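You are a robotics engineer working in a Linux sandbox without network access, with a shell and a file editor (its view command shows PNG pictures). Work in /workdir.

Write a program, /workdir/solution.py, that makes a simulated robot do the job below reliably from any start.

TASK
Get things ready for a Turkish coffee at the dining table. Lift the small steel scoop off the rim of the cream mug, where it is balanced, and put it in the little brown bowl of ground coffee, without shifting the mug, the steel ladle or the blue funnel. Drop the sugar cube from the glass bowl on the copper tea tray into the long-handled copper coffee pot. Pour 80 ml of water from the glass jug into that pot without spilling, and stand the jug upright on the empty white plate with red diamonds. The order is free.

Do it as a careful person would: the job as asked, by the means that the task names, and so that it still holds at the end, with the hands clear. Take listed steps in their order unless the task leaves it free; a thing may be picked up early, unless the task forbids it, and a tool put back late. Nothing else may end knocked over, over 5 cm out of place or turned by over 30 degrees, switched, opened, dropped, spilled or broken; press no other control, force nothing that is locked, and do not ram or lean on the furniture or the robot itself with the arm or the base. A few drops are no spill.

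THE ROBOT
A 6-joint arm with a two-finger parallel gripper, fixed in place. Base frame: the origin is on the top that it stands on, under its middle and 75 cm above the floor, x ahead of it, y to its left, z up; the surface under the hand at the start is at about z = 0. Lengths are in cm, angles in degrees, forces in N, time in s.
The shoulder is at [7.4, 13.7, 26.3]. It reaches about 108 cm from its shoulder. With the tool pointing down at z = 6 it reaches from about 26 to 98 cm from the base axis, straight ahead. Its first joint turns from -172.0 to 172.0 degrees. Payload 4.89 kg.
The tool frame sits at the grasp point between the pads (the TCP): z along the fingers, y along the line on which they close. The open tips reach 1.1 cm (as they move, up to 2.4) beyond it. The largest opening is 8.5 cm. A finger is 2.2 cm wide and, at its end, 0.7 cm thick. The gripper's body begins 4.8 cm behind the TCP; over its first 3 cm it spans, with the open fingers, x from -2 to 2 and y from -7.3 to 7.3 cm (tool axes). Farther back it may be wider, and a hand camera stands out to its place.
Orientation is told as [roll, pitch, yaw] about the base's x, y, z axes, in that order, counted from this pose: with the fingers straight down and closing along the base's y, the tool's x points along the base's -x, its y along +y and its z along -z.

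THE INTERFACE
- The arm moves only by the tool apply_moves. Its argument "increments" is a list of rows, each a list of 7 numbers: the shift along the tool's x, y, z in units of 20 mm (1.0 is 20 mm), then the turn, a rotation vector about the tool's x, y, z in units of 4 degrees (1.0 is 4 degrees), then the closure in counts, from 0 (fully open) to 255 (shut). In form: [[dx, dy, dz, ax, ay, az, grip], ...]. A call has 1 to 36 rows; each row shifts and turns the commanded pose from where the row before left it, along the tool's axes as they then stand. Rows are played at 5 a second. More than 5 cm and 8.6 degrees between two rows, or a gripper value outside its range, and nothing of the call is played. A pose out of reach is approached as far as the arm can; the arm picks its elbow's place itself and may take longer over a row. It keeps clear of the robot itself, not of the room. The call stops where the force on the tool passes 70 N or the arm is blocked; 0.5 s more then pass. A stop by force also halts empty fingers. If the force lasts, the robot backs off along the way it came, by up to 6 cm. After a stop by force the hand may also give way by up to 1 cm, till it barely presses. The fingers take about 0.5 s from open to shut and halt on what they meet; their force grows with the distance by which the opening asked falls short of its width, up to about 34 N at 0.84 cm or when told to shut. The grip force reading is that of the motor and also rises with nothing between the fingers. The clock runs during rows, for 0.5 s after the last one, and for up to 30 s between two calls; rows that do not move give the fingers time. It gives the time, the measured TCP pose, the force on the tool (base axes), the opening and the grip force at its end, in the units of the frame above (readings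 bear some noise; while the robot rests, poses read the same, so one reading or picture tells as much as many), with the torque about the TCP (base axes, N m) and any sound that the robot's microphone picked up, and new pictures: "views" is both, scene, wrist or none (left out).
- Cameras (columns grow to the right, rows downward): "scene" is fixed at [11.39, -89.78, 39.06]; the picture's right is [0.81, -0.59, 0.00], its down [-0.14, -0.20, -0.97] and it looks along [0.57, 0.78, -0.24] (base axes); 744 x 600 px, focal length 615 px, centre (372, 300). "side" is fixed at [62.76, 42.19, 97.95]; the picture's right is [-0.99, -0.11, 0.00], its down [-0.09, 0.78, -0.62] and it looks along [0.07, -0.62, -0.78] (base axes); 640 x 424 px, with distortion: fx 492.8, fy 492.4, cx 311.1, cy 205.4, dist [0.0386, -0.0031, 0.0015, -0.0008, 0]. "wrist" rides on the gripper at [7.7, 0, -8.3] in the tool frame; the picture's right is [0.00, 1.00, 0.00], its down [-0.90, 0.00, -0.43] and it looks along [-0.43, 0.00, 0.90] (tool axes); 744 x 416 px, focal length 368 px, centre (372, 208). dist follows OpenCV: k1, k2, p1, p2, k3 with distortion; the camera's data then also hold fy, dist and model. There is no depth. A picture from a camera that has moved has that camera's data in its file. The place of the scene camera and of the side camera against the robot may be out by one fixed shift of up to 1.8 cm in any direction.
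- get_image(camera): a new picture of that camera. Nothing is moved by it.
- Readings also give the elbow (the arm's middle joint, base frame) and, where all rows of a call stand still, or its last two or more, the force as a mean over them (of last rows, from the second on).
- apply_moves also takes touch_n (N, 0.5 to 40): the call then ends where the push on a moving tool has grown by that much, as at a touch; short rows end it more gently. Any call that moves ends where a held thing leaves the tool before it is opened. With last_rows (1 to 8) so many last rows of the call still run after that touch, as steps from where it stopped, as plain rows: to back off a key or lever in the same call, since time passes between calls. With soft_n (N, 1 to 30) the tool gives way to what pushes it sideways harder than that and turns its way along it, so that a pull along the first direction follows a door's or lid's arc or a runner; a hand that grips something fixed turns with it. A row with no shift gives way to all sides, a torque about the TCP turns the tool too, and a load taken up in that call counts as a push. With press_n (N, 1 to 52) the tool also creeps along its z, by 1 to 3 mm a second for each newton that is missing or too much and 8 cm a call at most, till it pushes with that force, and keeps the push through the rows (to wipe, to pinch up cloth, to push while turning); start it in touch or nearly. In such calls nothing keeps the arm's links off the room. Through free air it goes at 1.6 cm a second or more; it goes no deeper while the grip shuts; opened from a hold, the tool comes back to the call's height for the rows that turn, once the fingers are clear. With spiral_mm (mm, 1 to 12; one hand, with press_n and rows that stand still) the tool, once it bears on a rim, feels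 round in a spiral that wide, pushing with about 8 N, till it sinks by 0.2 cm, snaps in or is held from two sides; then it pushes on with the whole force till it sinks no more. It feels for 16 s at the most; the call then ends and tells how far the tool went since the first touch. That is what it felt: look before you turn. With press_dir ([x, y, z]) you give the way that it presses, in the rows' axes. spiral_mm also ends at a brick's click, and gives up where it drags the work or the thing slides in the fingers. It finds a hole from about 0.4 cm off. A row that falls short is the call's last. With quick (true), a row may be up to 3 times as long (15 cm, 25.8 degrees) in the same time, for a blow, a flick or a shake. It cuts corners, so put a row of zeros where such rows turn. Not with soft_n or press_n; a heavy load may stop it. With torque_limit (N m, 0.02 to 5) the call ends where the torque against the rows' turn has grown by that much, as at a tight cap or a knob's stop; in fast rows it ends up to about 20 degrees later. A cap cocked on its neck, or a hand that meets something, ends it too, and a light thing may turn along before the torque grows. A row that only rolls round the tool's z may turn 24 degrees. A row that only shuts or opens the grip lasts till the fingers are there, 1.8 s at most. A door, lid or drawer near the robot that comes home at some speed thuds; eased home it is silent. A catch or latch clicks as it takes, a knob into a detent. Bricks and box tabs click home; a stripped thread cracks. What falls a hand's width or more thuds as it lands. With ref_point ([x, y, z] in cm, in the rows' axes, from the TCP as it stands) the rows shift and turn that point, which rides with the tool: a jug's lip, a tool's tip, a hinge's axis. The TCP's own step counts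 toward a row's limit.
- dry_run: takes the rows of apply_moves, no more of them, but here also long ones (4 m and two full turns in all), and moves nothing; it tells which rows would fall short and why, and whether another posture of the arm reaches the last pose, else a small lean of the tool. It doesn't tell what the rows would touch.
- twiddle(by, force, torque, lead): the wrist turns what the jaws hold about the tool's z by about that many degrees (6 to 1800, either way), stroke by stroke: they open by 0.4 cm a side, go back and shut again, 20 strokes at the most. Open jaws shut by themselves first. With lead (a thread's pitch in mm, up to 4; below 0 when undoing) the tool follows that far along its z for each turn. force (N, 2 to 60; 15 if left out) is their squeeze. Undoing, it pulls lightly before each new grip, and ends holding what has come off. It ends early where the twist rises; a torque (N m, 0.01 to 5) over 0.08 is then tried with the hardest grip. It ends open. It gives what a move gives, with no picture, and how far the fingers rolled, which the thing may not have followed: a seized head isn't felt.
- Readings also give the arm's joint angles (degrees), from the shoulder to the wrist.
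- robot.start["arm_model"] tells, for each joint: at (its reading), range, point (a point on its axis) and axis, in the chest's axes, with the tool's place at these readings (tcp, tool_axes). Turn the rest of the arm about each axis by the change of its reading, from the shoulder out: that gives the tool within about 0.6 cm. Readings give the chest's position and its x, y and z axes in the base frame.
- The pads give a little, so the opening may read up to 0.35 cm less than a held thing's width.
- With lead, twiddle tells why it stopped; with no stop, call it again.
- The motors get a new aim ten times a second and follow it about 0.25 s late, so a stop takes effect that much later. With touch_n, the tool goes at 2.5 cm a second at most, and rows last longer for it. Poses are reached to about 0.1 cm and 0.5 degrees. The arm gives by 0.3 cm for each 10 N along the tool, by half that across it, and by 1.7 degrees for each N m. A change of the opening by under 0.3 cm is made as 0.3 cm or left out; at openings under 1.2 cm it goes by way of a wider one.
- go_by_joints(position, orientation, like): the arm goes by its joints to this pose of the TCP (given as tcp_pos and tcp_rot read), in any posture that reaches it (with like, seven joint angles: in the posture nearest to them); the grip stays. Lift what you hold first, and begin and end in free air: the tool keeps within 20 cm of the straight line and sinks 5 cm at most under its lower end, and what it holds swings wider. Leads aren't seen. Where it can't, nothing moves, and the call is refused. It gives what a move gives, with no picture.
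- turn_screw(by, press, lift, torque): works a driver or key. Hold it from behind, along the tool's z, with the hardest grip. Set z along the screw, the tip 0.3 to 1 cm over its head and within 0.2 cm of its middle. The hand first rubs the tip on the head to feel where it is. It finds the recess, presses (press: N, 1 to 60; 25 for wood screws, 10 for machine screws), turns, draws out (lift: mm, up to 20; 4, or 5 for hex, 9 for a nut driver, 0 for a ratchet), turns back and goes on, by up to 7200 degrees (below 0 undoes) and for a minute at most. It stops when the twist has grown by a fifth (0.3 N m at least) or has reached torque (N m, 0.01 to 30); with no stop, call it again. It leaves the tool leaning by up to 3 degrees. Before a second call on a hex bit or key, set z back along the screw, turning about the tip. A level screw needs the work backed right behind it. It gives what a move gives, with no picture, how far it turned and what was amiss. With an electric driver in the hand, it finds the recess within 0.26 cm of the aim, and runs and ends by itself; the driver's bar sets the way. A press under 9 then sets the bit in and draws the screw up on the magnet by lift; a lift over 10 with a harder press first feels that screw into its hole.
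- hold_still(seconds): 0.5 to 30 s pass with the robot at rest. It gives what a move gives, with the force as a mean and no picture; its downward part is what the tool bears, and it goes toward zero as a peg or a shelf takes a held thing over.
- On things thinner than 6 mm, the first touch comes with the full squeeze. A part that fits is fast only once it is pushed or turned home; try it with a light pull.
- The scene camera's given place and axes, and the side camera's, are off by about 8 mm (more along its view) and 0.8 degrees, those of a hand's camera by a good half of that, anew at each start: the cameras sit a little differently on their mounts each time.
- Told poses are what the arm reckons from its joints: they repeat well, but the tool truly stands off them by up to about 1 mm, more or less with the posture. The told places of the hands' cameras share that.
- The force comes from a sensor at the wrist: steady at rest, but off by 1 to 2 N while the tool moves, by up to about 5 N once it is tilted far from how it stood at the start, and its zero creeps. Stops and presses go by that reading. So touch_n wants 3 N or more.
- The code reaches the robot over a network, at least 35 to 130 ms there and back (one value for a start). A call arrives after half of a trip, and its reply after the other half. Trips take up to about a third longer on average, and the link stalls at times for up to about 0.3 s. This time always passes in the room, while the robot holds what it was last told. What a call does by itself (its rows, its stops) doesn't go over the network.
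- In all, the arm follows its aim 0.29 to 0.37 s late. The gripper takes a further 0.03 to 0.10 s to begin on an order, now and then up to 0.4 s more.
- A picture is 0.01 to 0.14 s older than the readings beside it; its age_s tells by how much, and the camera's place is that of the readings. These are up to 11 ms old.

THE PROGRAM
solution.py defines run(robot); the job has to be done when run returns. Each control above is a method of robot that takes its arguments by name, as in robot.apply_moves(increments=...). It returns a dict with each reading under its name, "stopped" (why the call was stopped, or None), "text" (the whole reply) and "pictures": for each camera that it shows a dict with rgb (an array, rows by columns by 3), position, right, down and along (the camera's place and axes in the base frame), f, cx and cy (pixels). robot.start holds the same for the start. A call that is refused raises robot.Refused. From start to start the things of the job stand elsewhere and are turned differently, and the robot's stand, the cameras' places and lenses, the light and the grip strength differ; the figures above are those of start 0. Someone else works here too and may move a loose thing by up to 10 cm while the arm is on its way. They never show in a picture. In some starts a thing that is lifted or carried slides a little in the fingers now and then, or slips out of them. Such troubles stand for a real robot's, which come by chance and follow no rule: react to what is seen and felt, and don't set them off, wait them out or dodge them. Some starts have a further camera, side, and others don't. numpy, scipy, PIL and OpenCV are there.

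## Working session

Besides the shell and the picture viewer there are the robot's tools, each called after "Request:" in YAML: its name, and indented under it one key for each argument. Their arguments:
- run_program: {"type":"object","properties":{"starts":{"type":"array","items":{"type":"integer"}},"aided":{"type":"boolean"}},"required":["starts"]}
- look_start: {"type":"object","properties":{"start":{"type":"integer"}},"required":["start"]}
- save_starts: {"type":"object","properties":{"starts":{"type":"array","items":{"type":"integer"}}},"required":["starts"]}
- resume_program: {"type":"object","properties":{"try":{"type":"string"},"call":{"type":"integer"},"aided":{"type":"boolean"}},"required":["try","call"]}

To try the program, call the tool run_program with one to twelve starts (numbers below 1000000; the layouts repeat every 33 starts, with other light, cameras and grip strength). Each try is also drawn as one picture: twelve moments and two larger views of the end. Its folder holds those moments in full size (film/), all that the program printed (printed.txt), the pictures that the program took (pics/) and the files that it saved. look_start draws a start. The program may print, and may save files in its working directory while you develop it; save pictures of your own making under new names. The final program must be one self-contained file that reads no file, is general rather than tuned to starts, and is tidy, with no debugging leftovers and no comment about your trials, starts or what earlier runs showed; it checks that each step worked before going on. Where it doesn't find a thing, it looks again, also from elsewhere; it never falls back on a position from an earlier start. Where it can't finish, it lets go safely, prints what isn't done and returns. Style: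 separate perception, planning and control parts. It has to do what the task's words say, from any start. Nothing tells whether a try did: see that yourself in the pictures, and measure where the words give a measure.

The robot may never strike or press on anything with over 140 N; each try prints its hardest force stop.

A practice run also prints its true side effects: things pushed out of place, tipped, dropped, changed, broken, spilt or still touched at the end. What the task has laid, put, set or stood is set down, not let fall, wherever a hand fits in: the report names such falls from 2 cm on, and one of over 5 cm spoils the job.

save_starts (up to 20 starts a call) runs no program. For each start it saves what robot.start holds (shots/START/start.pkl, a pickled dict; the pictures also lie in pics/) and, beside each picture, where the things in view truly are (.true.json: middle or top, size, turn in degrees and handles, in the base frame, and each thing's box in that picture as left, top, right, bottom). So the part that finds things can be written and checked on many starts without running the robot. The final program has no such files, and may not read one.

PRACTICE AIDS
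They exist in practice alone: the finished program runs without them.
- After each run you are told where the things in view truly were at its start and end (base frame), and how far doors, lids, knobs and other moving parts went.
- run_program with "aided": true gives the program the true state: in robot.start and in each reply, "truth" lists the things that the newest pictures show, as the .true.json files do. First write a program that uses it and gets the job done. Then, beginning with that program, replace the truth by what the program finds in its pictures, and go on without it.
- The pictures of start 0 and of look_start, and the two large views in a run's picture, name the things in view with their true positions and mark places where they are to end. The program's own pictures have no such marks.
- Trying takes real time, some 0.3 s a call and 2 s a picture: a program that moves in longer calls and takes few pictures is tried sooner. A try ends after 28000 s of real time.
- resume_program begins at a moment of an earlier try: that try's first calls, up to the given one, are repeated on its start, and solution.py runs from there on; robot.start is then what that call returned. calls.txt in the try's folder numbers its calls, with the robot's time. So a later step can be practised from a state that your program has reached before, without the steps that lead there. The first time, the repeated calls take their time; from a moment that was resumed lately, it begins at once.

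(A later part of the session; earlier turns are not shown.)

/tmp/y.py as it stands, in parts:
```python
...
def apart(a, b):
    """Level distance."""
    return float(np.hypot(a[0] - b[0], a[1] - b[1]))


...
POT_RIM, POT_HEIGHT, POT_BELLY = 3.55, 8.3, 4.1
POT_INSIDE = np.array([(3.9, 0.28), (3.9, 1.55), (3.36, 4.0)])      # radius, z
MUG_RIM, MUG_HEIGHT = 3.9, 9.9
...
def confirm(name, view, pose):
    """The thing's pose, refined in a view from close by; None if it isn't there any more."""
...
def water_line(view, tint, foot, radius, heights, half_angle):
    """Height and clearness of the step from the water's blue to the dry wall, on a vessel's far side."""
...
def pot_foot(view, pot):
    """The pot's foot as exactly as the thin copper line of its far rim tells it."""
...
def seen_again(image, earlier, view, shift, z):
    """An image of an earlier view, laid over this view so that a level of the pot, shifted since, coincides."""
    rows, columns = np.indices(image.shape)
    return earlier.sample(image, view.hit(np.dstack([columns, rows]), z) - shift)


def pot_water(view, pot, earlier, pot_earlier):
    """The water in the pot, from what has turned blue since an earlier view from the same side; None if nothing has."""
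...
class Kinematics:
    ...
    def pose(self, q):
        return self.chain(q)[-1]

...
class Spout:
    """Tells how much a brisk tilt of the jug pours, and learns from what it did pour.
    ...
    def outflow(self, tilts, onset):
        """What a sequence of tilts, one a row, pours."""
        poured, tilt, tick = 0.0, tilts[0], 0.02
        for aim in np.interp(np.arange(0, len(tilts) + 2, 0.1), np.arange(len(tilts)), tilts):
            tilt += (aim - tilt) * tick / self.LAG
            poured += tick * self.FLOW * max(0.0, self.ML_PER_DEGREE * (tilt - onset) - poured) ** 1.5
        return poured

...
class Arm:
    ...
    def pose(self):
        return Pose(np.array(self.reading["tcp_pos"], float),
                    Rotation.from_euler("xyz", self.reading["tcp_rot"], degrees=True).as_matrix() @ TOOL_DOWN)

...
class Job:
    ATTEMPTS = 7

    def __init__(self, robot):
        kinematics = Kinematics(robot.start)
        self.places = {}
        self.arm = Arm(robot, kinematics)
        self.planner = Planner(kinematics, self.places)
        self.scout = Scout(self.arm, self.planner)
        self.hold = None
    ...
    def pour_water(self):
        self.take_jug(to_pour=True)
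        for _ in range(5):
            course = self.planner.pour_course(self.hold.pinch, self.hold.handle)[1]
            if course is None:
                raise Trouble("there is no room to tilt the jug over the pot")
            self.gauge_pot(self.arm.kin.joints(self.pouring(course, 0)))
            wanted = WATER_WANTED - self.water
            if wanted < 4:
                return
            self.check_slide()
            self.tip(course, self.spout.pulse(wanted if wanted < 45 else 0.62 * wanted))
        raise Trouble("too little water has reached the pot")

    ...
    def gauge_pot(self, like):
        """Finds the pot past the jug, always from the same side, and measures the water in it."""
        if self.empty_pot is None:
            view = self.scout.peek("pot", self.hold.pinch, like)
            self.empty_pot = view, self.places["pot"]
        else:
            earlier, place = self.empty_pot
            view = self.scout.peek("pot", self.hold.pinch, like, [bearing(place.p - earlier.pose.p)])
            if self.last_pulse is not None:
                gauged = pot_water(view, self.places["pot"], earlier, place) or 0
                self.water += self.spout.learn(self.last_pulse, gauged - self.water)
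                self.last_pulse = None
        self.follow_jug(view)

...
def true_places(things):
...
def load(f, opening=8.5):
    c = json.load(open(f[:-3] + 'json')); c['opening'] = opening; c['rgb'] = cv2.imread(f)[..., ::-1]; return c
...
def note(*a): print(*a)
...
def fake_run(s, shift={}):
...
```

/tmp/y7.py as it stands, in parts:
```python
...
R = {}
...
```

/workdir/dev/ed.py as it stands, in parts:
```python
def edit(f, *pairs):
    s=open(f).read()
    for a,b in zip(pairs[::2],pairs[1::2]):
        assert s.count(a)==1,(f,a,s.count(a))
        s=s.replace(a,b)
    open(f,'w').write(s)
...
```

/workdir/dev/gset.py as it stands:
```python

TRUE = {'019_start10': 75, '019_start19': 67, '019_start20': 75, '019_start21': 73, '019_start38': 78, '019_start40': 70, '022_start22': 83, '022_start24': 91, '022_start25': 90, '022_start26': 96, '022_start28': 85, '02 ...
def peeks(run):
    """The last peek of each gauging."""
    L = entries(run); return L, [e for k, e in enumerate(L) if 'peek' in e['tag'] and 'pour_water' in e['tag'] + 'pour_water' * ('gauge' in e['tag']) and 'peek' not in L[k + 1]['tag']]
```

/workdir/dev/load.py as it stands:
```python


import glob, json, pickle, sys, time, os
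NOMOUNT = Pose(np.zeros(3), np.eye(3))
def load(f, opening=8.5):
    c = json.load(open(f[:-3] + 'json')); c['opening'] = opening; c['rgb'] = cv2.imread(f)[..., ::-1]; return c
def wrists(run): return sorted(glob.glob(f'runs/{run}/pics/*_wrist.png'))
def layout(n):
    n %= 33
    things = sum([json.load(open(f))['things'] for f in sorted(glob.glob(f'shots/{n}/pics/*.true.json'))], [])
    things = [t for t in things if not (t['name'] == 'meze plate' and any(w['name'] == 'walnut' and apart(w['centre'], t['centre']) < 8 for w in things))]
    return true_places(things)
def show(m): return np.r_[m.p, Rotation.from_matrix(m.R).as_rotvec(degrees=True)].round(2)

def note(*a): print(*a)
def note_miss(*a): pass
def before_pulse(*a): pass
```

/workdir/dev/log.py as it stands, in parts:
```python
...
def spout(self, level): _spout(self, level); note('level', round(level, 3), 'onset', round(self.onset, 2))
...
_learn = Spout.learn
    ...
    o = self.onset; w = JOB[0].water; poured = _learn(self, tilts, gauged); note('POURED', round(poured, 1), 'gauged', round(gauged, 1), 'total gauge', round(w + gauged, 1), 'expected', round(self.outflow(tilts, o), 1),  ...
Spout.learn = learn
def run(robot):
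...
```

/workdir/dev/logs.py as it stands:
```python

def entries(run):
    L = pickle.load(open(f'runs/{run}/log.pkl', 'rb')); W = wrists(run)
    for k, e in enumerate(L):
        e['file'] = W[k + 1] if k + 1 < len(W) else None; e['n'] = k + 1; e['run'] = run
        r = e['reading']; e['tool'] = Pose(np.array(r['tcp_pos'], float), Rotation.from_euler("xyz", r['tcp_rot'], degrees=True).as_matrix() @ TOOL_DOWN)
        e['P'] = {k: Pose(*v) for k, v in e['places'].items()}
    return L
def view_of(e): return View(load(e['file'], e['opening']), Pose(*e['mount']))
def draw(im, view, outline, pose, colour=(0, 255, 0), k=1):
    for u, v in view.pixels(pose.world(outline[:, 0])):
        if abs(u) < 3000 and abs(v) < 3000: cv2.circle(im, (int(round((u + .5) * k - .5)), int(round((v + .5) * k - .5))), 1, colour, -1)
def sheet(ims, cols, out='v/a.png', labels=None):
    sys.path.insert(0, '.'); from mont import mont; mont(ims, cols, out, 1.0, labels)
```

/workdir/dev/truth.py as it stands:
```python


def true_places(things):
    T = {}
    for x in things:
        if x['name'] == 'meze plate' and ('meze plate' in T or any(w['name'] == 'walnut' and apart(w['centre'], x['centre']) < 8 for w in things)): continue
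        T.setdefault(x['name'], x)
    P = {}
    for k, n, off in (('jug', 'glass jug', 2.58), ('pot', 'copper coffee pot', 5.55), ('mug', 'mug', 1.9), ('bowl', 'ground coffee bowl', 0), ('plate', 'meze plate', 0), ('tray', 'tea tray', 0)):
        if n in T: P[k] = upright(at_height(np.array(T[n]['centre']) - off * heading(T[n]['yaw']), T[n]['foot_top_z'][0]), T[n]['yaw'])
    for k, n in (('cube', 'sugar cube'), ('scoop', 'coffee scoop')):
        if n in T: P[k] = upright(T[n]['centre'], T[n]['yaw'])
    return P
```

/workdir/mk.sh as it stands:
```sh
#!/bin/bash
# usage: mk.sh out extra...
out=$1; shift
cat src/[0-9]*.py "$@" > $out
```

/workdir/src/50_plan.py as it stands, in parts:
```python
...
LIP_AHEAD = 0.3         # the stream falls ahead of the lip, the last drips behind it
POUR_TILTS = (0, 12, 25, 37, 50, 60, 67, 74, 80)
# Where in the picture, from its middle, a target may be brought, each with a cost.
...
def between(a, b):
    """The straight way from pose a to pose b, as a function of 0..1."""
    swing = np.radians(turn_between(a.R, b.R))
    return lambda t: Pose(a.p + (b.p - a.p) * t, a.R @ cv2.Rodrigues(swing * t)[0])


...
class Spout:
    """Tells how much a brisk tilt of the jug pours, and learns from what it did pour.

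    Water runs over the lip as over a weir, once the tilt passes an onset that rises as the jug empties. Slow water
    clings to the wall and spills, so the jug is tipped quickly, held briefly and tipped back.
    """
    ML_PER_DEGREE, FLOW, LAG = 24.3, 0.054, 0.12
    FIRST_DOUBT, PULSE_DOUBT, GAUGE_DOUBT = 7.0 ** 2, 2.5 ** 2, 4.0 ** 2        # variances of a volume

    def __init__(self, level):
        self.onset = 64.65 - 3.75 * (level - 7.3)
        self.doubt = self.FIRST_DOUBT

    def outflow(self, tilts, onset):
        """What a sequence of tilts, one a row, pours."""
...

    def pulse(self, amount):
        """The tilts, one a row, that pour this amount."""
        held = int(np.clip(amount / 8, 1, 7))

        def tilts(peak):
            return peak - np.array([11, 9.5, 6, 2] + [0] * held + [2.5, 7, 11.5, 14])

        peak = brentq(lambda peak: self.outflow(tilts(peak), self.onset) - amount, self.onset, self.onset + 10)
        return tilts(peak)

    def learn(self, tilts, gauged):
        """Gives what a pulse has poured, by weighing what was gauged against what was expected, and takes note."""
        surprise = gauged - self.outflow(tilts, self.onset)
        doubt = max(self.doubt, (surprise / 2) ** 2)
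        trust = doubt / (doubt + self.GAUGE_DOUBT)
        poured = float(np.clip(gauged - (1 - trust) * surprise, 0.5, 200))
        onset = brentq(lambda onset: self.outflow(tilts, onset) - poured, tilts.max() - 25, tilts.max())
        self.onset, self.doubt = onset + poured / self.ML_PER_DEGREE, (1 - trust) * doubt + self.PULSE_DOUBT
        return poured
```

View /workdir/runs/024_start100/film.png

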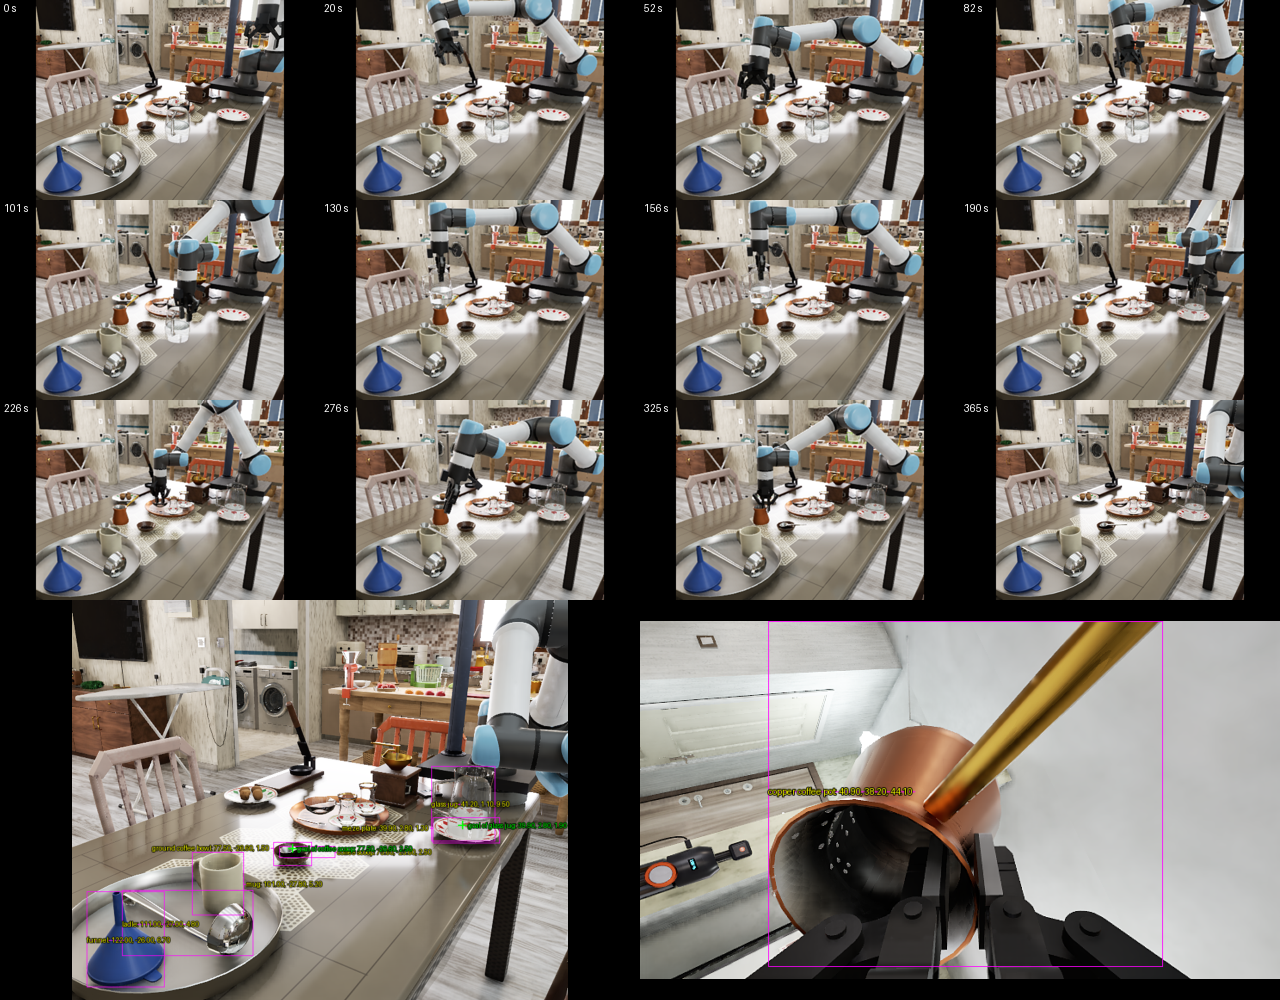

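```bash
cd /workdir; cat >> dev/gset.py <<'EOF'
TRUE37 = {'024_start22': 75, '024_start28': 72, '024_start31': 71, '024_start32': 79, '024_start100': 65, '024_start102': 67, '024_start103': 79, '024_start104': 73, '024_start122': 81, '024_start128': 65}
EOF
cat > /tmp/x11.py <<'EOF'
import re
D = []
for run, ml in TRUE37.items():
    T = open(f'runs/{run}/notes.txt').read().splitlines()
    tilts = [np.array(eval(re.search(r'tilts (\[.*?\])', l).group(1))) for l in T if 'tilts [' in l]
    lev = float([l for l in T if ' level ' in l and 'onset' in l][0].split()[2])
    L = entries(run); TP = [true_places(e['truth'] or []).get('pot') for e in L]; TP = [t for t in TP if t][0]
    first = [k for k, e in enumerate(L) if 'peek' in e['tag'] and 'peek' not in L[k + 1]['tag']][0]
    groups = [[k - 1, k, k + 1] for k, e in enumerate(L) if e['tag'].endswith('gauge_more') and 'peek' in L[k - 1]['tag']]
    assert len(groups) == len(tilts), (run, [e['tag'][-30:] for e in L])
    V = lambda k: (view_of(L[k]), confirm('pot', view_of(L[k]), TP) or TP)
    A = [e for e in L if 'look_round/find' in e['tag'] and e['tag'].endswith('look')]; B = [e for e in L if 'drop_cube' in e['tag'] and e['tag'].endswith('look')]
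    side = lambda E: [(v, confirm('pot', v, TP) or TP) for v in map(view_of, E) if 8 < apart(v.pose.p, TP.p) < 12 and abs(v.pose.p[2] - 31) < 1][0]
    D.append(dict(run=run, ml=ml, tilts=tilts, level=lev, empty=V(first), full=[[V(k) for k in g] for g in groups], side=[side(A[:6]), side(B[:3])]))
pickle.dump(D, open('/tmp/gauge37.pkl', 'wb'))
EOF
./mk.sh /tmp/y.py dev/truth.py dev/load.py dev/logs.py dev/gset.py /tmp/x11.py && python3 /tmp/y.py
cat > /tmp/x12.py <<'EOF'
D = pickle.load(open('/tmp/gauge37.pkl', 'rb'))
def series(sp, tilts, o):
    V = [0]
    for t in tilts: V.append(V[-1] + sp.outflow(t, o + V[-1] / sp.ML_PER_DEGREE))
    return np.array(V[1:])
sp = Spout(7.3); P = []; H = np.arange(0.2, 4, .02)
def lv(a, b):
    (va, pa), (vb, pb) = a, b; f = pot_foot(vb, pb); tint = vb.warmth - seen_again(va.warmth, va, vb, f - pot_foot(va, pa), 2.0)
    z, c = water_line(vb, tint, f, np.full(len(H), 3.9), H, 36); return z, (apart(vb.pose.p, f) + 3.9) / (vb.pose.p[2] - z)
for n, d in enumerate(D):
    o = brentq(lambda o: series(sp, d['tilts'], o)[-1] - d['ml'], 55, 72); V = series(sp, d['tilts'], o)
    g = [np.mean([lv(d['empty'], b) for b in grp], 0) for grp in d['full']]; s = lv(*d['side'])
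    print(d['run'], d['level'], 'onset res', round(o - Spout(d['level']).onset, 2), V.round(1), np.round(g, 3)[:, 0], 'side', round(s[0], 3), round(pot_water(*d['side'][1], *d['side'][0]) - d['ml'], 1))
    P += [(2, v, *x, n) for v, x in zip(V, g)] + [(3, d['ml'], *s, n)]
P = np.vstack([pickle.load(open('/tmp/points.pkl', 'rb')), P]); pickle.dump(P, open('/tmp/points2.pkl', 'wb'))
Z = np.arange(0, 4, .01)
def model(x, V, tan):
    floor, z0, k, off = x; r = 3.9 - k * np.maximum(0, Z - z0); vol = np.cumsum(np.pi * r ** 2) * .01; vol -= np.interp(floor, Z, vol)
    z = np.interp(V, vol, Z); return z - (3.9 + off - np.interp(z, Z, r)) / tan * 1.06
for sel in (P[:, 0] >= 0, P[:, 0] == 2):
    s = least_squares(lambda x: np.r_[model(x, P[sel, 1], P[sel, 3]) - P[sel, 2], x[3] * .1], [0.3, 1.3, .25, 0]); res = model(s.x, P[:, 1], P[:, 3]) - P[:, 2]
    print(s.x.round(3), [(float(res[P[:, 0] == k].mean().round(3)), float(res[P[:, 0] == k].std().round(3))) for k in range(4)], P[P[:, 0] == 2, 3].mean())
EOF
./mk.sh /tmp/y.py dev/truth.py dev/load.py dev/logs.py dev/gset.py /tmp/x12.py && python3 /tmp/y.py
```

```text
Traceback (most recent call last):
  File "/tmp/y.py", line 1660, in <module>
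    D.append(dict(run=run, ml=ml, tilts=tilts, level=lev, empty=V(first), full=[[V(k) for k in g] for g in groups], side=[side(A[:6]), side(B[:3])]))
                                                                                                                          ~~~~^^^^^^^
  File "/tmp/y.py", line 1659, in <lambda>
    side = lambda E: [(v, confirm('pot', v, TP) or TP) for v in map(view_of, E) if 8 < apart(v.pose.p, TP.p) < 12 and abs(v.pose.p[2] - 31) < 1][0]
                     ~~~~~~~~~~~~~~~~~~~~~~~~~~~~~~~~~~~~~~~~~~~~~~~~~~~~~~~~~~~~~~~~~~~~~~~~~~~~~~~~~~~~~~~~~~~~~~~~~~~~~~~~~~~~~~~~~~~~~~~~~~~^^^
IndexError: list index out of range
Traceback (most recent call last):
  File "/tmp/y.py", line 1647, in <module>
    D = pickle.load(open('/tmp/gauge37.pkl', 'rb'))
                    ~~~~^^^^^^^^^^^^^^^^^^^^^^^^^^
FileNotFoundError: [Errno 2] No such file or directory: '/tmp/gauge37.pkl'
```

```bash
cd /workdir; sed -i 's/side(A\[:6\])/side(A)/' /tmp/x11.py; ./mk.sh /tmp/y.py dev/truth.py dev/load.py dev/logs.py dev/gset.py /tmp/x11.py && python3 /tmp/y.py;  ./mk.sh /tmp/y.py dev/truth.py dev/load.py dev/logs.py dev/gset.py /tmp/x12.py && python3 /tmp/y.py; grep -c "pic" runs/024_start32/notes.txt; head -40 runs/024_start32/notes.txt | cut -c1-120
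```

```text
64
7 pic 1 dule_as_main/_run_code/look_round/calibrate/survey 8.53
9 pic 2 dule_as_main/_run_code/look_round/calibrate/survey 8.53
12 pic 3 dule_as_main/_run_code/look_round/calibrate/survey 8.53
15 pic 4 dule_as_main/_run_code/look_round/calibrate/survey 8.53
17 pic 5 dule_as_main/_run_code/look_round/calibrate/survey 8.53
24 pic 6 module_as_main/_run_code/look_round/calibrate/look 8.53
26 pic 7 module_as_main/_run_code/look_round/calibrate/look 8.53
37 pic 8 module_as_main/_run_code/look_round/calibrate/look 8.53
50 pic 9 s_main/_run_code/look_round/find/find/inspect/look 8.53
54 pic 10 s_main/_run_code/look_round/find/find/inspect/look 8.53
54 found scoop [100.91 -24.33  10.87] 90 err [-0.09 -0.03  0.97] 0
63 pic 11 s_main/_run_code/look_round/find/find/inspect/look 8.53
66 pic 12 s_main/_run_code/look_round/find/find/inspect/look 8.53
66 found pot [ 76.99 -43.03   0.  ] 179 err [-0.06 -0.03  0.  ] -1
74 pic 13 s_main/_run_code/look_round/find/find/inspect/look 8.53
74 found plate [57.01  4.48  0.  ] 0 err [ 0.01 -0.12  0.  ] 19
82 pic 14 un_code/pour_water/take_jug/find/find/inspect/look 8.53
84 pic 15 un_code/pour_water/take_jug/find/find/inspect/look 8.53
87 pic 16 un_code/pour_water/take_jug/find/find/inspect/look 8.53
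90 pic 17 un_code/pour_water/take_jug/find/find/inspect/look 8.53
94 pic 18 un_code/pour_water/take_jug/find/find/inspect/look 8.53
97 pic 19 un_code/pour_water/take_jug/find/find/inspect/look 8.53
101 pic 20 un_code/pour_water/take_jug/find/find/inspect/look 8.53
101 found jug [ 69.06 -20.32   0.  ] 80 err [0.01 0.02 0.  ] 0
101 line [7.366 0.237]
101 line [7.132 0.202]
101 level 7.249 onset 64.84
113 pic 21 _as_main/_run_code/pour_water/take_jug/reach/sight 3.51
113 confirm jug 0.4 [-0.07  0.06  0.  ]
121 width 0.29 [65.9, -17.21, 20.8] 123.8
124 TROUBLE Trouble('the load has slipped in the fingers or out of them') [65.9, -17.21, 20.8] 0.29 [0.5, 0.9, -9.4]
124 pic 22 _run_module_as_main/_run_code/let_go 0.29
124    true in tool [-2.09 -1.96  8.68] tilt 8 F [0.5, 0.9, -9.4]
124 pic 23 un_module_as_main/_run_code/let_go/let_go/put_back 0.29
124    true in tool [-2.09 -1.96  8.68] tilt 8 F [0.5, 0.9, -9.4]
124 slide [4.16 8.26]
128 pic 24 un_module_as_main/_run_code/let_go/let_go/put_back 0.29
128    true in tool [-2.08 -1.96  8.68] tilt 1 F [0.2, 0.5, -9.5]
128 slide [4.24 8.11]
147 pic 25 un_code/pour_water/take_jug/find/find/inspect/look 8.53Traceback (most recent call last):
  File "/tmp/y.py", line 1660, in <module>
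    D.append(dict(run=run, ml=ml, tilts=tilts, level=lev, empty=V(first), full=[[V(k) for k in g] for g in groups], side=[side(A), side(B[:3])]))
                                                                                                                          ~~~~^^^
  File "/tmp/y.py", line 1659, in <lambda>
    side = lambda E: [(v, confirm('pot', v, TP) or TP) for v in map(view_of, E) if 8 < apart(v.pose.p, TP.p) < 12 and abs(v.pose.p[2] - 31) < 1][0]
                     ~~~~~~~~~~~~~~~~~~~~~~~~~~~~~~~~~~~~~~~~~~~~~~~~~~~~~~~~~~~~~~~~~~~~~~~~~~~~~~~~~~~~~~~~~~~~~~~~~~~~~~~~~~~~~~~~~~~~~~~~~~~^^^
IndexError: list index out of range
Traceback (most recent call last):
  File "/tmp/y.py", line 1647, in <module>
    D = pickle.load(open('/tmp/gauge37.pkl', 'rb'))
                    ~~~~^^^^^^^^^^^^^^^^^^^^^^^^^^
FileNotFoundError: [Errno 2] No such file or directory: '/tmp/gauge37.pkl'
```

```bash
cd /workdir; sed -i 's/abs(v.pose.p\[2\] - 31) < 1\]\[0\]/abs(v.pose.p[2] - 31) < 1][:1]/; s/side=\[side(A), side(B\[:3\])\]/side=side(A) + side(B[:3])/' /tmp/x11.py
python3 - <<'EOF'
s = open('/tmp/x12.py').read()
s = s.replace("; s = lv(*d['side'])", "; ok = len(d['side']) == 2; s = lv(*d['side']) if ok else (0, 0)").replace("round(pot_water(*d['side'][1], *d['side'][0]) - d['ml'], 1))", "ok and round(pot_water(*d['side'][1], *d['side'][0]) - d['ml'], 1))").replace("[(3, d['ml'], *s, n)]", "[(3, d['ml'], *s, n)] * ok")
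open('/tmp/x12.py', 'w').write(s)
EOF
./mk.sh /tmp/y.py dev/truth.py dev/load.py dev/logs.py dev/gset.py /tmp/x11.py && python3 /tmp/y.py;  ./mk.sh /tmp/y.py dev/truth.py dev/load.py dev/logs.py dev/gset.py /tmp/x12.py && python3 /tmp/y.py
```

```text
024_start22 7.271 onset res -0.06 [50.6 75. ] [1.466 1.847] side 1.704 -3.4
024_start28 7.625 onset res 0.35 [44.3 72. ] [1.354 1.814] side 1.744 3.6
024_start31 8.4 onset res 0.76 [38.2 71. ] [1.181 1.761] side 1.651 -6.9
024_start32 7.249 onset res 0.01 [49.5 79. ] [1.356 1.854] side 1.715 -6.1
024_start100 6.81 onset res 0.61 [40.6 65. ] [1.429 1.755] side 1.6 -4.0
024_start102 7.715 onset res 0.37 [43.9 67. ] [1.47  1.777] side 1.64 -4.4
024_start103 7.924 onset res -0.14 [51.8 79. ] [1.426 1.89 ] side 1.657 -11.1
024_start104 6.954 onset res 0.02 [49.3 73. ] [1.514 1.821] side 1.705 -3.5
024_start122 6.699 onset res 0.59 [40.7 74.5 81. ] [1.193 1.706 1.934] side 0 False
024_start128 7.877 onset res 1.13 [33. 65.] [1.158 1.771] side 1.596 -5.6
[0.463 1.39  0.2   0.035] [(0.041, 0.075), (-0.021, 0.041), (-0.037, 0.068), (-0.031, 0.051)] 0.7072166471560299
[0.771 1.69  0.221 0.208] [(0.018, 0.076), (-0.137, 0.038), (0.0, 0.067), (-0.147, 0.055)] 0.7072166471560299
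```

```bash
cd /workdir; cat > /tmp/x13.py <<'EOF'
D = pickle.load(open('/tmp/gauge37.pkl', 'rb')); D0 = pickle.load(open('/tmp/gauge.pkl', 'rb')); R = pickle.load(open('/tmp/pulses.pkl', 'rb')); P = pickle.load(open('/tmp/points2.pkl', 'rb'))
SLIP = ('019_start38', '019_start40', '022_start22', '022_start25', '022_start28', '024_start102', '024_start122', '024_start32', '024_start28')
runs = [dict(R[d['run']], run=d['run'], g=P[(P[:, 0] == 0) & (P[:, 4] == n)], s=P[(P[:, 0] == 1) & (P[:, 4] == n)]) for n, d in enumerate(D0)]
runs += [dict(run=d['run'], ml=d['ml'], tilts=d['tilts'], level=d['level'], g=P[(P[:, 0] == 2) & (P[:, 4] == n)], s=P[(P[:, 0] == 3) & (P[:, 4] == n)]) for n, d in enumerate(D)]
Z = np.arange(0, 4, .01); NP = max(len(r['tilts']) for r in runs); N = len(runs)
AIM = np.zeros((N, NP, 170)); 
for i, r in enumerate(runs):
    for j, t in enumerate(r['tilts']): AIM[i, j] = np.interp(np.arange(170) * .1, np.arange(len(t)), t)
def gauge(x, V, tan):
    floor, z0, k, off = x; r = 3.9 - k * np.maximum(0, Z - z0); vol = np.cumsum(np.pi * r ** 2) * .01; vol -= np.interp(floor, Z, vol)
    z = np.interp(V, vol, Z); return z - (3.9 + off - np.interp(z, Z, r)) / tan * 1.06
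def pour(flow, lag, mpd, dead, on):
    V = np.zeros(N); out = []
    for j in range(NP):
        tilt = AIM[:, j, 0].copy()
        for k in range(170):
            tilt += (AIM[:, j, k] - tilt) * .02 / lag; V = V + .02 * flow * np.maximum(0, mpd * (tilt - on[:, j]) - V) ** 1.5
        out.append(V)
    return np.array(out).T
lev = np.array([r['level'] for r in runs]); ML = np.array([r['ml'] for r in runs]); q = np.array([.22 if r['run'] in SLIP else .08 for r in runs])
def fit(fixed={}, show=False):
    names = ['flow', 'lag', 'mpd', 'a', 'b', 'floor', 'z0', 'k', 'off']; x0 = np.array([.054, .12, 24.3, 64.7, -3.7, .4, 1.4, .22, 0]); sd = np.array([.05, .08, 1.5, 5, 2, .3, .5, .2, .2])
    for k, v in fixed.items(): x0[names.index(k)] = v; sd[names.index(k)] = 1e-4
    def res(x, parts=False):
        p = x0 + sd * x[:9]; e = x[9:].reshape(N, NP + 1)
        on = (p[3] + p[4] * (lev - 7.3) + .3 * e[:, 0])[:, None] + q[:, None] * e[:, 1:]; V = pour(p[0], max(p[1], .021), p[2], 0, on)
        tot = V[:, -1] - ML; g = [gauge(p[5:], V[i, :len(r['g'])], r['g'][:, 3]) - r['g'][:, 2] for i, r in enumerate(runs)]; s = [gauge(p[5:], V[i, -1:], r['s'][:, 3]) - r['s'][:, 2] if len(r['s']) else np.zeros(0) for i, r in enumerate(runs)]
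        if parts: return p, V, tot, g, s, e
        return np.r_[x, tot / 1.5, np.concatenate(g[:12]) / .06, np.concatenate(g[12:]) / .035, np.concatenate(s) / .045]
    r = least_squares(res, np.zeros(9 + N * (NP + 1))); p, V, tot, g, s, e = res(r.x, True); err = np.sqrt(np.diag(np.linalg.inv(r.jac.T @ r.jac)))[:9] * sd
    print(fixed, 'chi2', round(2 * r.cost), dict(zip(names, [f'{a:.3f}±{b:.3f}' for a, b in zip(p, err)])))
    print('  tot', tot.std().round(2), 'g31', np.concatenate(g[:12]).mean().round(3), np.concatenate(g[:12]).std().round(3), 'g37', np.concatenate(g[12:]).mean().round(3), np.concatenate(g[12:]).std().round(3), 'side', np.concatenate(s).mean().round(3), np.concatenate(s).std().round(3), 'ml at 37', [round(float(np.interp(z, gauge(p[5:], np.arange(150.), .707), np.arange(150.))), 1) for z in (1.2, 1.4, 1.6, 1.8, 1.9, 2.0)])
    if show:
        for i, r in enumerate(runs): print('  ', r['run'], r['ml'], V[i, :len(r['g'])].round(1), g[i].round(2), s[i].round(2), e[i].round(1))
fit(show=True); fit({'flow': .054, 'lag': .12, 'mpd': 24.3})
EOF
./mk.sh /tmp/y.py dev/truth.py dev/load.py dev/logs.py dev/gset.py /tmp/x13.py && time python3 /tmp/y.py
```

```text
{} chi2 121 {'flow': '0.044±0.013', 'lag': '0.023±0.078', 'mpd': '26.553±1.396', 'a': '65.058±0.560', 'b': '-3.676±0.133', 'floor': '0.519±0.036', 'z0': '1.540±0.085', 'k': '0.224±0.020', 'off': '0.056±0.024'}
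  tot 1.36 g31 0.032 0.053 g37 -0.011 0.033 side -0.01 0.034 ml at 37 [36.5, 46.1, 59.0, 72.8, 79.5, 86.1]
   019_start19 67 [53.3 67.4] [ 0.02 -0.01] [-0.05] [-0.7 -0.1 -0.1 -0. ]
   019_start40 70 [49.3 70.2] [0.08 0.02] [-0.06] [ 0.4  0.5 -0.3  0. ]
   019_start21 73 [47.8 64.5 72.8] [ 0.02 -0.   -0.  ] [-0.] [-0.2  0.  -0.  -0. ]
   019_start10 75 [45.  67.2 74.5] [ 0.07  0.02 -0.  ] [-0.] [ 0.6  0.3 -0.  -0.1]
   019_start20 75 [59.4 75.1] [ 0.11 -0.04] [-0.05] [-0.2  0.1 -0.1  0. ]
   019_start38 78 [63.  77.1] [0.09 0.04] [-0.02] [-0.5  0.  -0.4  0. ]
   022_start22 83 [47.7 67.8 82.7] [-0.04  0.01  0.03] [0.01] [-0.5 -0.5  0.1  0. ]
   022_start28 85 [58.4 78.2 84.6] [ 0.02  0.   -0.01] [-0.05] [-2.4 -0.7 -0.6 -0.4]
   022_start30 86 [46.6 74.4 85.3] [ 0.07  0.03 -0.1 ] [0.03] [-0.6  0.2 -0.2 -0.2]
   022_start25 90 [42.1 77.  88.8] [ 0.07  0.06 -0.05] [0.02] [-0.6  0.7 -0.5 -0.6]
   022_start24 91 [46.6 71.2 89.8] [0.01 0.08 0.09] [-0.02] [-0.   0.1  0.  -0.1]
   022_start26 96 [36.1 77.6 93.9] [0.12 0.14 0.08] [-0.02] [ 1.3  0.6  0.  -0.3]
   024_start22 75 [48.9 75.1] [-0.01 -0.01] [-0.] [-0.9 -0.2 -0.  -0. ]
   024_start28 72 [43.8 73.4] [-0.   -0.01] [-0.09] [ 0.1 -0.   0.1  0. ]
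   024_start31 71 [36.4 70.9] [0.01 0.01] [-0.01] [ 1.5  0.3  0.1 -0. ]
   024_start32 79 [44.7 77.7] [0.01 0.02] [0.01] [-0.3  0.4 -0.6 -0. ]
   024_start100 65 [42.6 68.5] [-0.1  -0.02] [0.02] [ 0.8 -0.7  0.9 -0. ]
   024_start102 67 [47.5 69.2] [-0.04 -0.03] [-0.02] [ 0. -1.  1.  0.]
   024_start103 79 [48.3 77.4] [ 0.02 -0.01] [0.07] [-1.   0.  -0.3  0. ]
   024_start104 73 [48.8 74. ] [-0.06  0.  ] [-0.01] [-0.7 -0.5  0.3 -0. ]
   024_start122 81 [36.3 70.6 80.5] [ 0.    0.06 -0.02] [] [ 1.5  0.7  0.7 -0.4]
   024_start128 65 [33.8 67.6] [-0.02 -0.05] [0.01] [2.3 0.2 0.5 0. ]
{'flow': 0.054, 'lag': 0.12, 'mpd': 24.3} chi2 142 {'flow': '0.054±0.000', 'lag': '0.120±0.000', 'mpd': '24.300±0.000', 'a': '64.795±0.070', 'b': '-3.645±0.131', 'floor': '0.511±0.038', 'z0': '1.630±0.084', 'k': '0.208±0.022', 'off': '0.082±0.025'}
  tot 1.54 g31 0.038 0.057 g37 -0.012 0.033 side -0.012 0.035 ml at 37 [38.8, 48.3, 59.8, 73.3, 79.9, 86.4]
real	0m18.950s
user	0m21.504s
sys	0m1.678s
```

```bash
cd /workdir; python3 - <<'EOF'
s = open('/tmp/x13.py').read()
s = s.replace("    if show:", "    if not show: return V\n    if show:").replace("fit(show=True); fit({'flow': .054, 'lag': .12, 'mpd': 24.3})", '''V = fit({'lag': .021, 'mpd': 26.5})
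for prof in ([(3.85, .5), (3.85, 1.54), (3.3, 4)], [(3.85, .48), (3.85, 1.5), (3.25, 4)]):
    POT_INSIDE = np.array(prof); out = []
    for n, d in enumerate(D):
        for j, grp in enumerate(d['full']): out += [(V[12 + n, j], j == len(d['full']) - 1, pot_water(*b, *d['empty']), d['ml']) for b in grp]
    out = np.array(out, float); last = out[:, 1] > 0; e = out[:, 2] - out[:, 0]; f = out[last, 2] - out[last, 3]
    print(prof, 'first', e[~last].mean().round(1), e[~last].std().round(1), 'last', e[last].mean().round(1), e[last].std().round(1), 'vs emptied', f.mean().round(1), f.std().round(1), f.round())
''')
open('/tmp/x14.py', 'w').write(s)
EOF
./mk.sh /tmp/y.py dev/truth.py dev/load.py dev/logs.py dev/gset.py /tmp/x14.py && time python3 /tmp/y.py
```

```text
{'lag': 0.021, 'mpd': 26.5} chi2 117 {'flow': '0.045±0.012', 'lag': '0.021±0.000', 'mpd': '26.500±0.000', 'a': '65.059±0.541', 'b': '-3.675±0.133', 'floor': '0.513±0.037', 'z0': '1.540±0.086', 'k': '0.227±0.020', 'off': '0.053±0.025'}
  tot 1.33 g31 0.031 0.052 g37 -0.011 0.032 side -0.009 0.034 ml at 37 [36.6, 46.1, 59.0, 72.9, 79.6, 86.2]
[(3.85, 0.5), (3.85, 1.54), (3.3, 4)] first -0.8 2.3 last -1.6 1.6 vs emptied -0.8 2.7 [-2. -1. -1.  2.  1. -3. -2. -3. -3. -6. -5. -5.  3.  3.  0.  3.  3.  2.
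 -3. -4. -2. -3. -2. -1. -2. -1. -2.  2.  3.  4.]
[(3.85, 0.48), (3.85, 1.5), (3.25, 4)] first 0.2 2.1 last 0.9 1.6 vs emptied 1.7 2.7 [ 1.  2.  1.  5.  3. -0.  0. -0. -1. -3. -2. -2.  5.  5.  3.  5.  5.  4.
 -1. -2.  1. -0.  1.  1.  1.  2.  1.  4.  5.  7.]
real	0m18.629s
user	0m19.434s
sys	0m2.368s
```

```bash
cd /workdir; cat > /tmp/e.py <<'EOF'
import sys; sys.path.insert(0,'dev'); from ed import *
edit('src/15_things.py', "[(3.9, 0.28), (3.9, 1.55), (3.36, 4.0)]", "[(3.85, 0.49), (3.85, 1.52), (3.28, 4.0)]")
f = 'src/50_plan.py'
between(f, "    ML_PER_DEGREE, FLOW, LAG =", "    def pulse(self, amount):", '''    ML_PER_DEGREE, FLOW = 26.5, 0.045

    def __init__(self, level):
        self.onset = 65.06 - 3.68 * (level - 7.3)

    def outflow(self, tilts, onset):
        """What a sequence of tilts, one a row, pours."""
        poured, tick = 0.0, 0.02
        for tilt in np.interp(np.arange(0, len(tilts), tick * ROWS_A_SECOND), np.arange(len(tilts)), tilts):
            poured += tick * self.FLOW * max(0.0, self.ML_PER_DEGREE * (tilt - onset) - poured) ** 1.5
        return poured

''')
between(f, "    def learn(self, tilts, gauged):", None, '''    def learn(self, tilts, poured):
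        """Takes note of what a pulse has poured."""
        poured = np.clip(poured, 0.5, 200)
        onset = brentq(lambda onset: self.outflow(tilts, onset) - poured, tilts.max() - 25, tilts.max())
        self.onset = onset + poured / self.ML_PER_DEGREE
''')
edit(f, "POUR_TILTS = (", "ROWS_A_SECOND = 5\nPOUR_TILTS = (")
edit('src/70_job.py', '''                gauged = pot_water(view, self.places["pot"], earlier, place) or 0
                self.water += self.spout.learn(self.last_pulse, gauged - self.water)
                self.last_pulse = None
''', '''                water = max(self.water, pot_water(view, self.places["pot"], earlier, place) or 0)
                self.spout.learn(self.last_pulse, water - self.water)
                self.water, self.last_pulse = water, None
''', "if wanted < 4:", "if wanted < 4.5:", "ATTEMPTS = 7", "ATTEMPTS = 9")
between('dev/log.py', "def learn(self, tilts, gauged):", "Spout.learn = learn", '''def learn(self, tilts, poured):
    o = self.onset; _learn(self, tilts, poured); note('POURED', round(poured, 1), 'total gauge', round(JOB[0].water + poured, 1), 'expected', round(self.outflow(tilts, o), 1), 'onset', round(o, 2), '-> was', round(self.onset - poured / self.ML_PER_DEGREE, 2), 'tilts', tilts.round(2).tolist())
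''')
EOF
python3 /tmp/e.py; cat > /tmp/x4.py <<'EOF'
s = Spout(7.3)
for a in (4.5, 6, 10, 16, 20, 30, 44, 49.6): t = s.pulse(a); print(a, len(t), (t.max() - 64.65).round(2))
D = pickle.load(open('/tmp/gauge37.pkl', 'rb'))
for d in D:
    s = Spout(d['level']); w = 0; o = []
    for t, grp in zip(d['tilts'], d['full']):
        e = s.outflow(t, s.onset); g = pot_water(*grp[0], *d['empty']); s.learn(t, g - w); o += [f'exp {w + e:.0f} gauge {g:.0f}']; w = g
    print(d['run'], o, d['ml'])
for s_ in (0, 23, 29): fake_run(s_)
EOF
./mk.sh /tmp/y.py dev/truth.py dev/load.py dev/fake.py /tmp/x4.py && python3 /tmp/y.py | uniq; ./mk.sh solution.py; awk 'length > 120' solution.py; python3 -m pyflakes solution.py; grep -n "^# ===" -A1 solution.py | grep -v "====" | grep -v "^--" | head -20; cat src/30_find.py src/40_kin.py
```

```text
4.5 9 3.02
6 9 3.37
10 9 4.14
16 10 4.03
20 10 4.51
30 11 4.8
44 13 4.91
49.6 14 4.92
024_start22 ['exp 45 gauge 48', 'exp 75 gauge 74'] 75
024_start28 ['exp 45 gauge 43', 'exp 73 gauge 75'] 72
024_start31 ['exp 44 gauge 36', 'exp 70 gauge 70'] 71
024_start32 ['exp 45 gauge 43', 'exp 73 gauge 74'] 79
024_start100 ['exp 46 gauge 45', 'exp 73 gauge 69'] 65
024_start102 ['exp 44 gauge 48', 'exp 75 gauge 71'] 67
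024_start103 ['exp 44 gauge 46', 'exp 74 gauge 77'] 79
024_start104 ['exp 45 gauge 50', 'exp 76 gauge 71'] 73
024_start122 ['exp 46 gauge 36', 'exp 70 gauge 64', 'exp 72 gauge 80'] 81
024_start128 ['exp 44 gauge 35', 'exp 70 gauge 68'] 65
0 All done, with 80 ml in the pot.
      49(1) px 138/122 d0.5 px 138/122 d0.5 115(2) pitch 0 h -54 132(0) 179(1) 223(1)  []
23 All done, with 80 ml in the pot.
      41(1) px 101/155 d0.5 px 101/155 d0.5 99(2) pitch 0 h -54 118(0) 163(1) 199(1)  []
29 All done, with 80 ml in the pot.
      43(1) px 104/157 d0.5 px 104/157 d0.5 117(2) pitch 13 h -54 136(0) 188(1) 233(1)  []
24-# Geometry
26-
110-# The things of the job
112-
142-# Perception
144-
662-# Planning
664-
1063-# Control
1065-
1158-# The job
1160-


def light(view):
    return view.light


def redness(view):
    return view.redness


def red(view):
    return ramp(view.redness, 0.4, 0.7) * ramp(view.yellowness, 0.25, 0.1)


def copper(view):
    return ramp(view.redness, 0.15, 0.3) * ramp(view.yellowness, 0.12, 0.25)


def brass(view):
    return ramp(view.yellowness - view.redness, 0.2, 0.45)


def white(view):
    return ramp(view.light, -0.7, -0.3) * ramp(view.redness, 0.18, 0.08)


def coloured(view):
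    return ramp(np.abs(view.redness), 0.08, 0.2)


# Round things: the radius and height of the rim, and rings (colour, inner and outer radius, height) with the mean
# values at which a ring speaks against the thing and for it.
ROUND_THINGS = {
    "plate": (PLATE_RIM, PLATE_HEIGHT, [(red, 5.8, 7.8, 2, 0.03, 0.12), (light, 0, 4.5, 1, -0.7, -0.3),
                                        (coloured, 0, 4.5, 1, 0.2, 0.05)]),
    "tray": (TRAY_RIM, TRAY_HEIGHT, [(copper, 12, 14, 1.2, 0.2, 0.6)]),
    "pot": (POT_RIM, POT_HEIGHT, [(redness, 3.2, 3.8, POT_HEIGHT, 0.02, 0.1), (redness, 0, 2.4, POT_HEIGHT, 0.2, 0.08),
                                  (brass, 5, 14, 9.5, 0.001, 0.007)]),
    "bowl": (BOWL_RIM, BOWL_HEIGHT, [(light, 0, 2.3, 1.8, -1.0, -1.7), (redness, 3.3, 4.2, 2.7, 0.12, 0.3),
                                     (light, 5.2, 6.5, 0, -1.4, -0.9)]),
    "mug": (MUG_RIM, MUG_HEIGHT, [(light, 3.4, 3.9, MUG_HEIGHT, -0.7, -0.4), (light, 0, 3, MUG_HEIGHT, -0.15, -0.35),
                                  (coloured, 0, 5, MUG_HEIGHT, 0.2, 0.05)]),
    "jug": (JUG_RIM - 0.1, JUG_HEIGHT, [(light, 4.4, 4.9, JUG_HEIGHT, -0.3, -0.55), (redness, 0, 3, 6, 0.2, 0.08),
                                        (light, 0, 3, JUG_HEIGHT, -1.3, -0.9)]),
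    "cup": (SCOOP_CUP_RIM, SCOOP_CUP_DEPTH, [(coloured, 0, 1.8, 1, 0.3, 0.1), (light, 0, 0.7, 0.1, -0.6, -0.3),
                                             (light, 1.2, 1.8, 1, -0.25, -0.5)]),
    "mill": (MILL_RIM, MILL_HEIGHT, [(brass, 3, 5, 16, 0.1, 0.4)]),
}


def edge_field(view, points):
    """The edges on a level grid as complex numbers: length 0..1 for their clearness, twice their normal's angle."""
    top = view.sample(view.logs, points)
    slope = cv2.Sobel(top, cv2.CV_32F, 1, 0) + 1j * cv2.Sobel(top, cv2.CV_32F, 0, 1)
    return (slope ** 2).sum(2) / ((np.abs(slope) ** 2).sum(2) + 0.15) * view.sees(points)


def spread(image, kernel):
    return cv2.filter2D(np.ascontiguousarray(image, np.float32), -1, kernel.astype(np.float32),
                        borderType=cv2.BORDER_CONSTANT)


def ring(inner, outer, step):
    """Weights that average over a ring, and each one's angle from the middle."""
    x, y = np.moveaxis(grid((0, 0), outer + step, step), 2, 0)
    radius = np.hypot(x, y)
    weights = ramp(radius - inner, -step / 2, step / 2) * ramp(outer - radius, -step / 2, step / 2)
    return weights / weights.sum(), np.arctan2(y, x)


def ring_mean(view, image, points, inner, outer, step):
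    """The image's mean over what is in sight of a level ring about each grid point."""
    weights, sight = ring(inner, outer, step)[0], view.sees(points)
    return spread(view.sample(image, points) * sight, weights) / np.maximum(spread(sight, weights), 0.2)


def rim_map(view, points, radius, step):
    """How much of a level circle about each grid point lies along edges, and how much of it is in sight."""
    weights, angle = ring(radius - step * 0.75, radius + step * 0.75, step)
    field = edge_field(view, points)
    along = spread(field.real, weights * np.cos(2 * angle)) + spread(field.imag, weights * np.sin(2 * angle))
    seen = spread(view.sees(points), weights)
    return np.maximum(along, 0) / np.maximum(seen, 0.7), seen


def square_map(view, points, side, step):
    """How much of a level square about each grid point lies along edges, at its best turn."""
    field, offsets, maps = edge_field(view, points), grid((0, 0), side, step) @ [1, 1j], []
    for spin in np.exp(1j * np.radians(np.arange(0, 90, 7.5))):
        x, y = np.abs((offsets / spin).real), np.abs((offsets / spin).imag)
        weights = ramp(np.abs(np.maximum(x, y) - side / 2), 1.5 * step, 0.5 * step)
        normals = np.sign(x - y) * spin ** 2 * weights / weights.sum()
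        maps.append(spread(field.real, normals.real) + spread(field.imag, normals.imag))
    return np.max(maps, axis=0)


def round_thing_map(name, views, points, step):
    """The evidence, 0..1, for a round thing that stands at each grid point."""
    radius, height, rings = ROUND_THINGS[name]
    total, count = 0.0, 0.0
    for view in views:
        score, seen = rim_map(view, points + height * UP, radius, step)
        for colour, inner, outer, z, against, in_favour in rings:
            score = score * ramp(ring_mean(view, colour(view), points + z * UP, inner, outer, step), against, in_favour)
        weight = ramp(seen, 0.55, 0.9)
        total, count = total + weight * cv2.dilate(score, np.ones((3, 3))), count + weight
    return total / np.maximum(count, 1.0)


def peaks(scores, points, count, gap):
    """The highest (score, point) pairs that lie at least a gap apart."""
    scores, found = scores.copy(), []
    for _ in range(count):
        index = np.unravel_index(np.argmax(scores), scores.shape)
        found.append((float(scores[index]), points[index]))
        scores[np.linalg.norm(points - points[index], axis=2) < gap] = 0
    return found


# ======================================================================================================================
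# Planning
# ======================================================================================================================

CAMERA_IN_TOOL = Pose(np.array([7.7, 0.0, -8.3]),
                      np.column_stack([[0, 1, 0], unit([-0.902, 0, -0.431]), unit([-0.431, 0, 0.902])]))


class Kinematics:
    """The six-joint arm in its elbow-up posture."""

    def __init__(self, start):
        model, chest = start["arm_model"], np.array(start["chest position"])
        point, axis = np.array(model["point"]) + chest, np.array(model["axis"])
        self.base = point[0]
        self.offset = (point[5] - point[0]) @ axis[1]
        self.upper = np.linalg.norm(np.cross(point[3] - point[1], axis[1]))
        self.fore = np.linalg.norm(np.cross(point[4] - point[3], axis[1]))
        self.wrist = (point[5] - point[6]) @ axis[5]
        self.hand = (model["tcp"] + chest - point[5]) @ axis[6]
        self.limits = np.array(model["range"])[[0, 1, 3, 4, 5, 6]] + [4.0, -4.0]
        self.limits[2, 0] = 12.0                      # short of the stretched elbow
        self.limits[4] = 15.0, 165.0                  # short of the wrist's singular postures

    def joints(self, pose, strict=True):
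        """Joint angles for a tool pose, or None if it is out of reach."""
        x, z = pose.R[:, 0], pose.R[:, 2]
        centre = pose.p - self.hand * z - self.base
        span = np.hypot(centre[0], centre[1])
        if span < self.offset + 5:
            return None
        q1 = np.arctan2(centre[1], centre[0]) - np.arcsin(self.offset / span)
        out, side = np.array([np.cos(q1), np.sin(q1), 0]), np.array([-np.sin(q1), np.cos(q1), 0])
        link = unit(np.cross(side, z))
        far, high = (centre + self.wrist * link) @ out, centre[2] + self.wrist * link[2]
        bend = (far ** 2 + high ** 2 - self.upper ** 2 - self.fore ** 2) / (2 * self.upper * self.fore)
        if strict and abs(bend) > 1:
            return None
        q3 = np.arccos(np.clip(bend, -1, 1))
        q2 = np.arctan2(far, high) - np.arctan2(self.fore * np.sin(q3), self.upper + self.fore * np.cos(q3))
        q4 = q2 + q3 - np.arctan2(link[2], -link @ out)
        q = np.degrees([q1, q2, q3, q4, np.arccos(side @ z), np.arctan2(np.cross(link, x) @ z, link @ x)])
        q[3] = wrap(q[3] - 100) + 100
        if strict and (np.any(q < self.limits[:, 0]) or np.any(q > self.limits[:, 1])):
            return None
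        return q

    def chain(self, q):
        """Elbow, first wrist joint, the side of the arm's plane, the wrist link's direction and the tool pose."""
        out, side = heading(q[0]), heading(q[0] + 90)
        a, b, c = np.radians([q[1], q[1] + q[2], q[1] + q[2] - q[3]])
        elbow = self.base + self.upper * (np.sin(a) * out + np.cos(a) * UP)
        wrist = elbow + self.fore * (np.sin(b) * out + np.cos(b) * UP) + self.offset * side
        link = np.sin(c) * UP - np.cos(c) * out
        z = turn(link, q[4]) @ side
        x = turn(z, q[5]) @ link
        tool = Pose(wrist - self.wrist * link + self.hand * z, np.column_stack([x, np.cross(z, x), z]))
        return elbow, wrist, side, link, tool

    def pose(self, q):
        return self.chain(q)[-1]

    def arm_balls(self, q):
        """Balls (x, y, z, radius) that cover the forearm and the wrist."""
        elbow, wrist, side, link, tool = self.chain(q)
        end, centre, z = wrist - self.offset * side, wrist - self.wrist * link, tool.R[:, 2]
        points = [np.linspace(elbow, end, 9), np.linspace(end - 1.5 * side, wrist, 4),
                  np.linspace(wrist + 1.5 * link, centre, 4), np.linspace(centre - 1.5 * z, centre + 10 * z, 4)]
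        return np.column_stack([np.vstack(points), np.full(21, 4.8)])

    def trunk_balls(self, q):
        """Balls that cover the column, the shoulder and the upper arm."""
        elbow, _, side = self.chain(q)[:3]
        points = np.vstack([np.linspace(at_height(self.base, 6), self.base, 5),
                            np.linspace(self.base, elbow, 9) + self.offset * side])
        return np.column_stack([points, np.r_[np.full(5, 9.5), np.full(9, 7.5)]])
python3.13: No module named pyflakes
```

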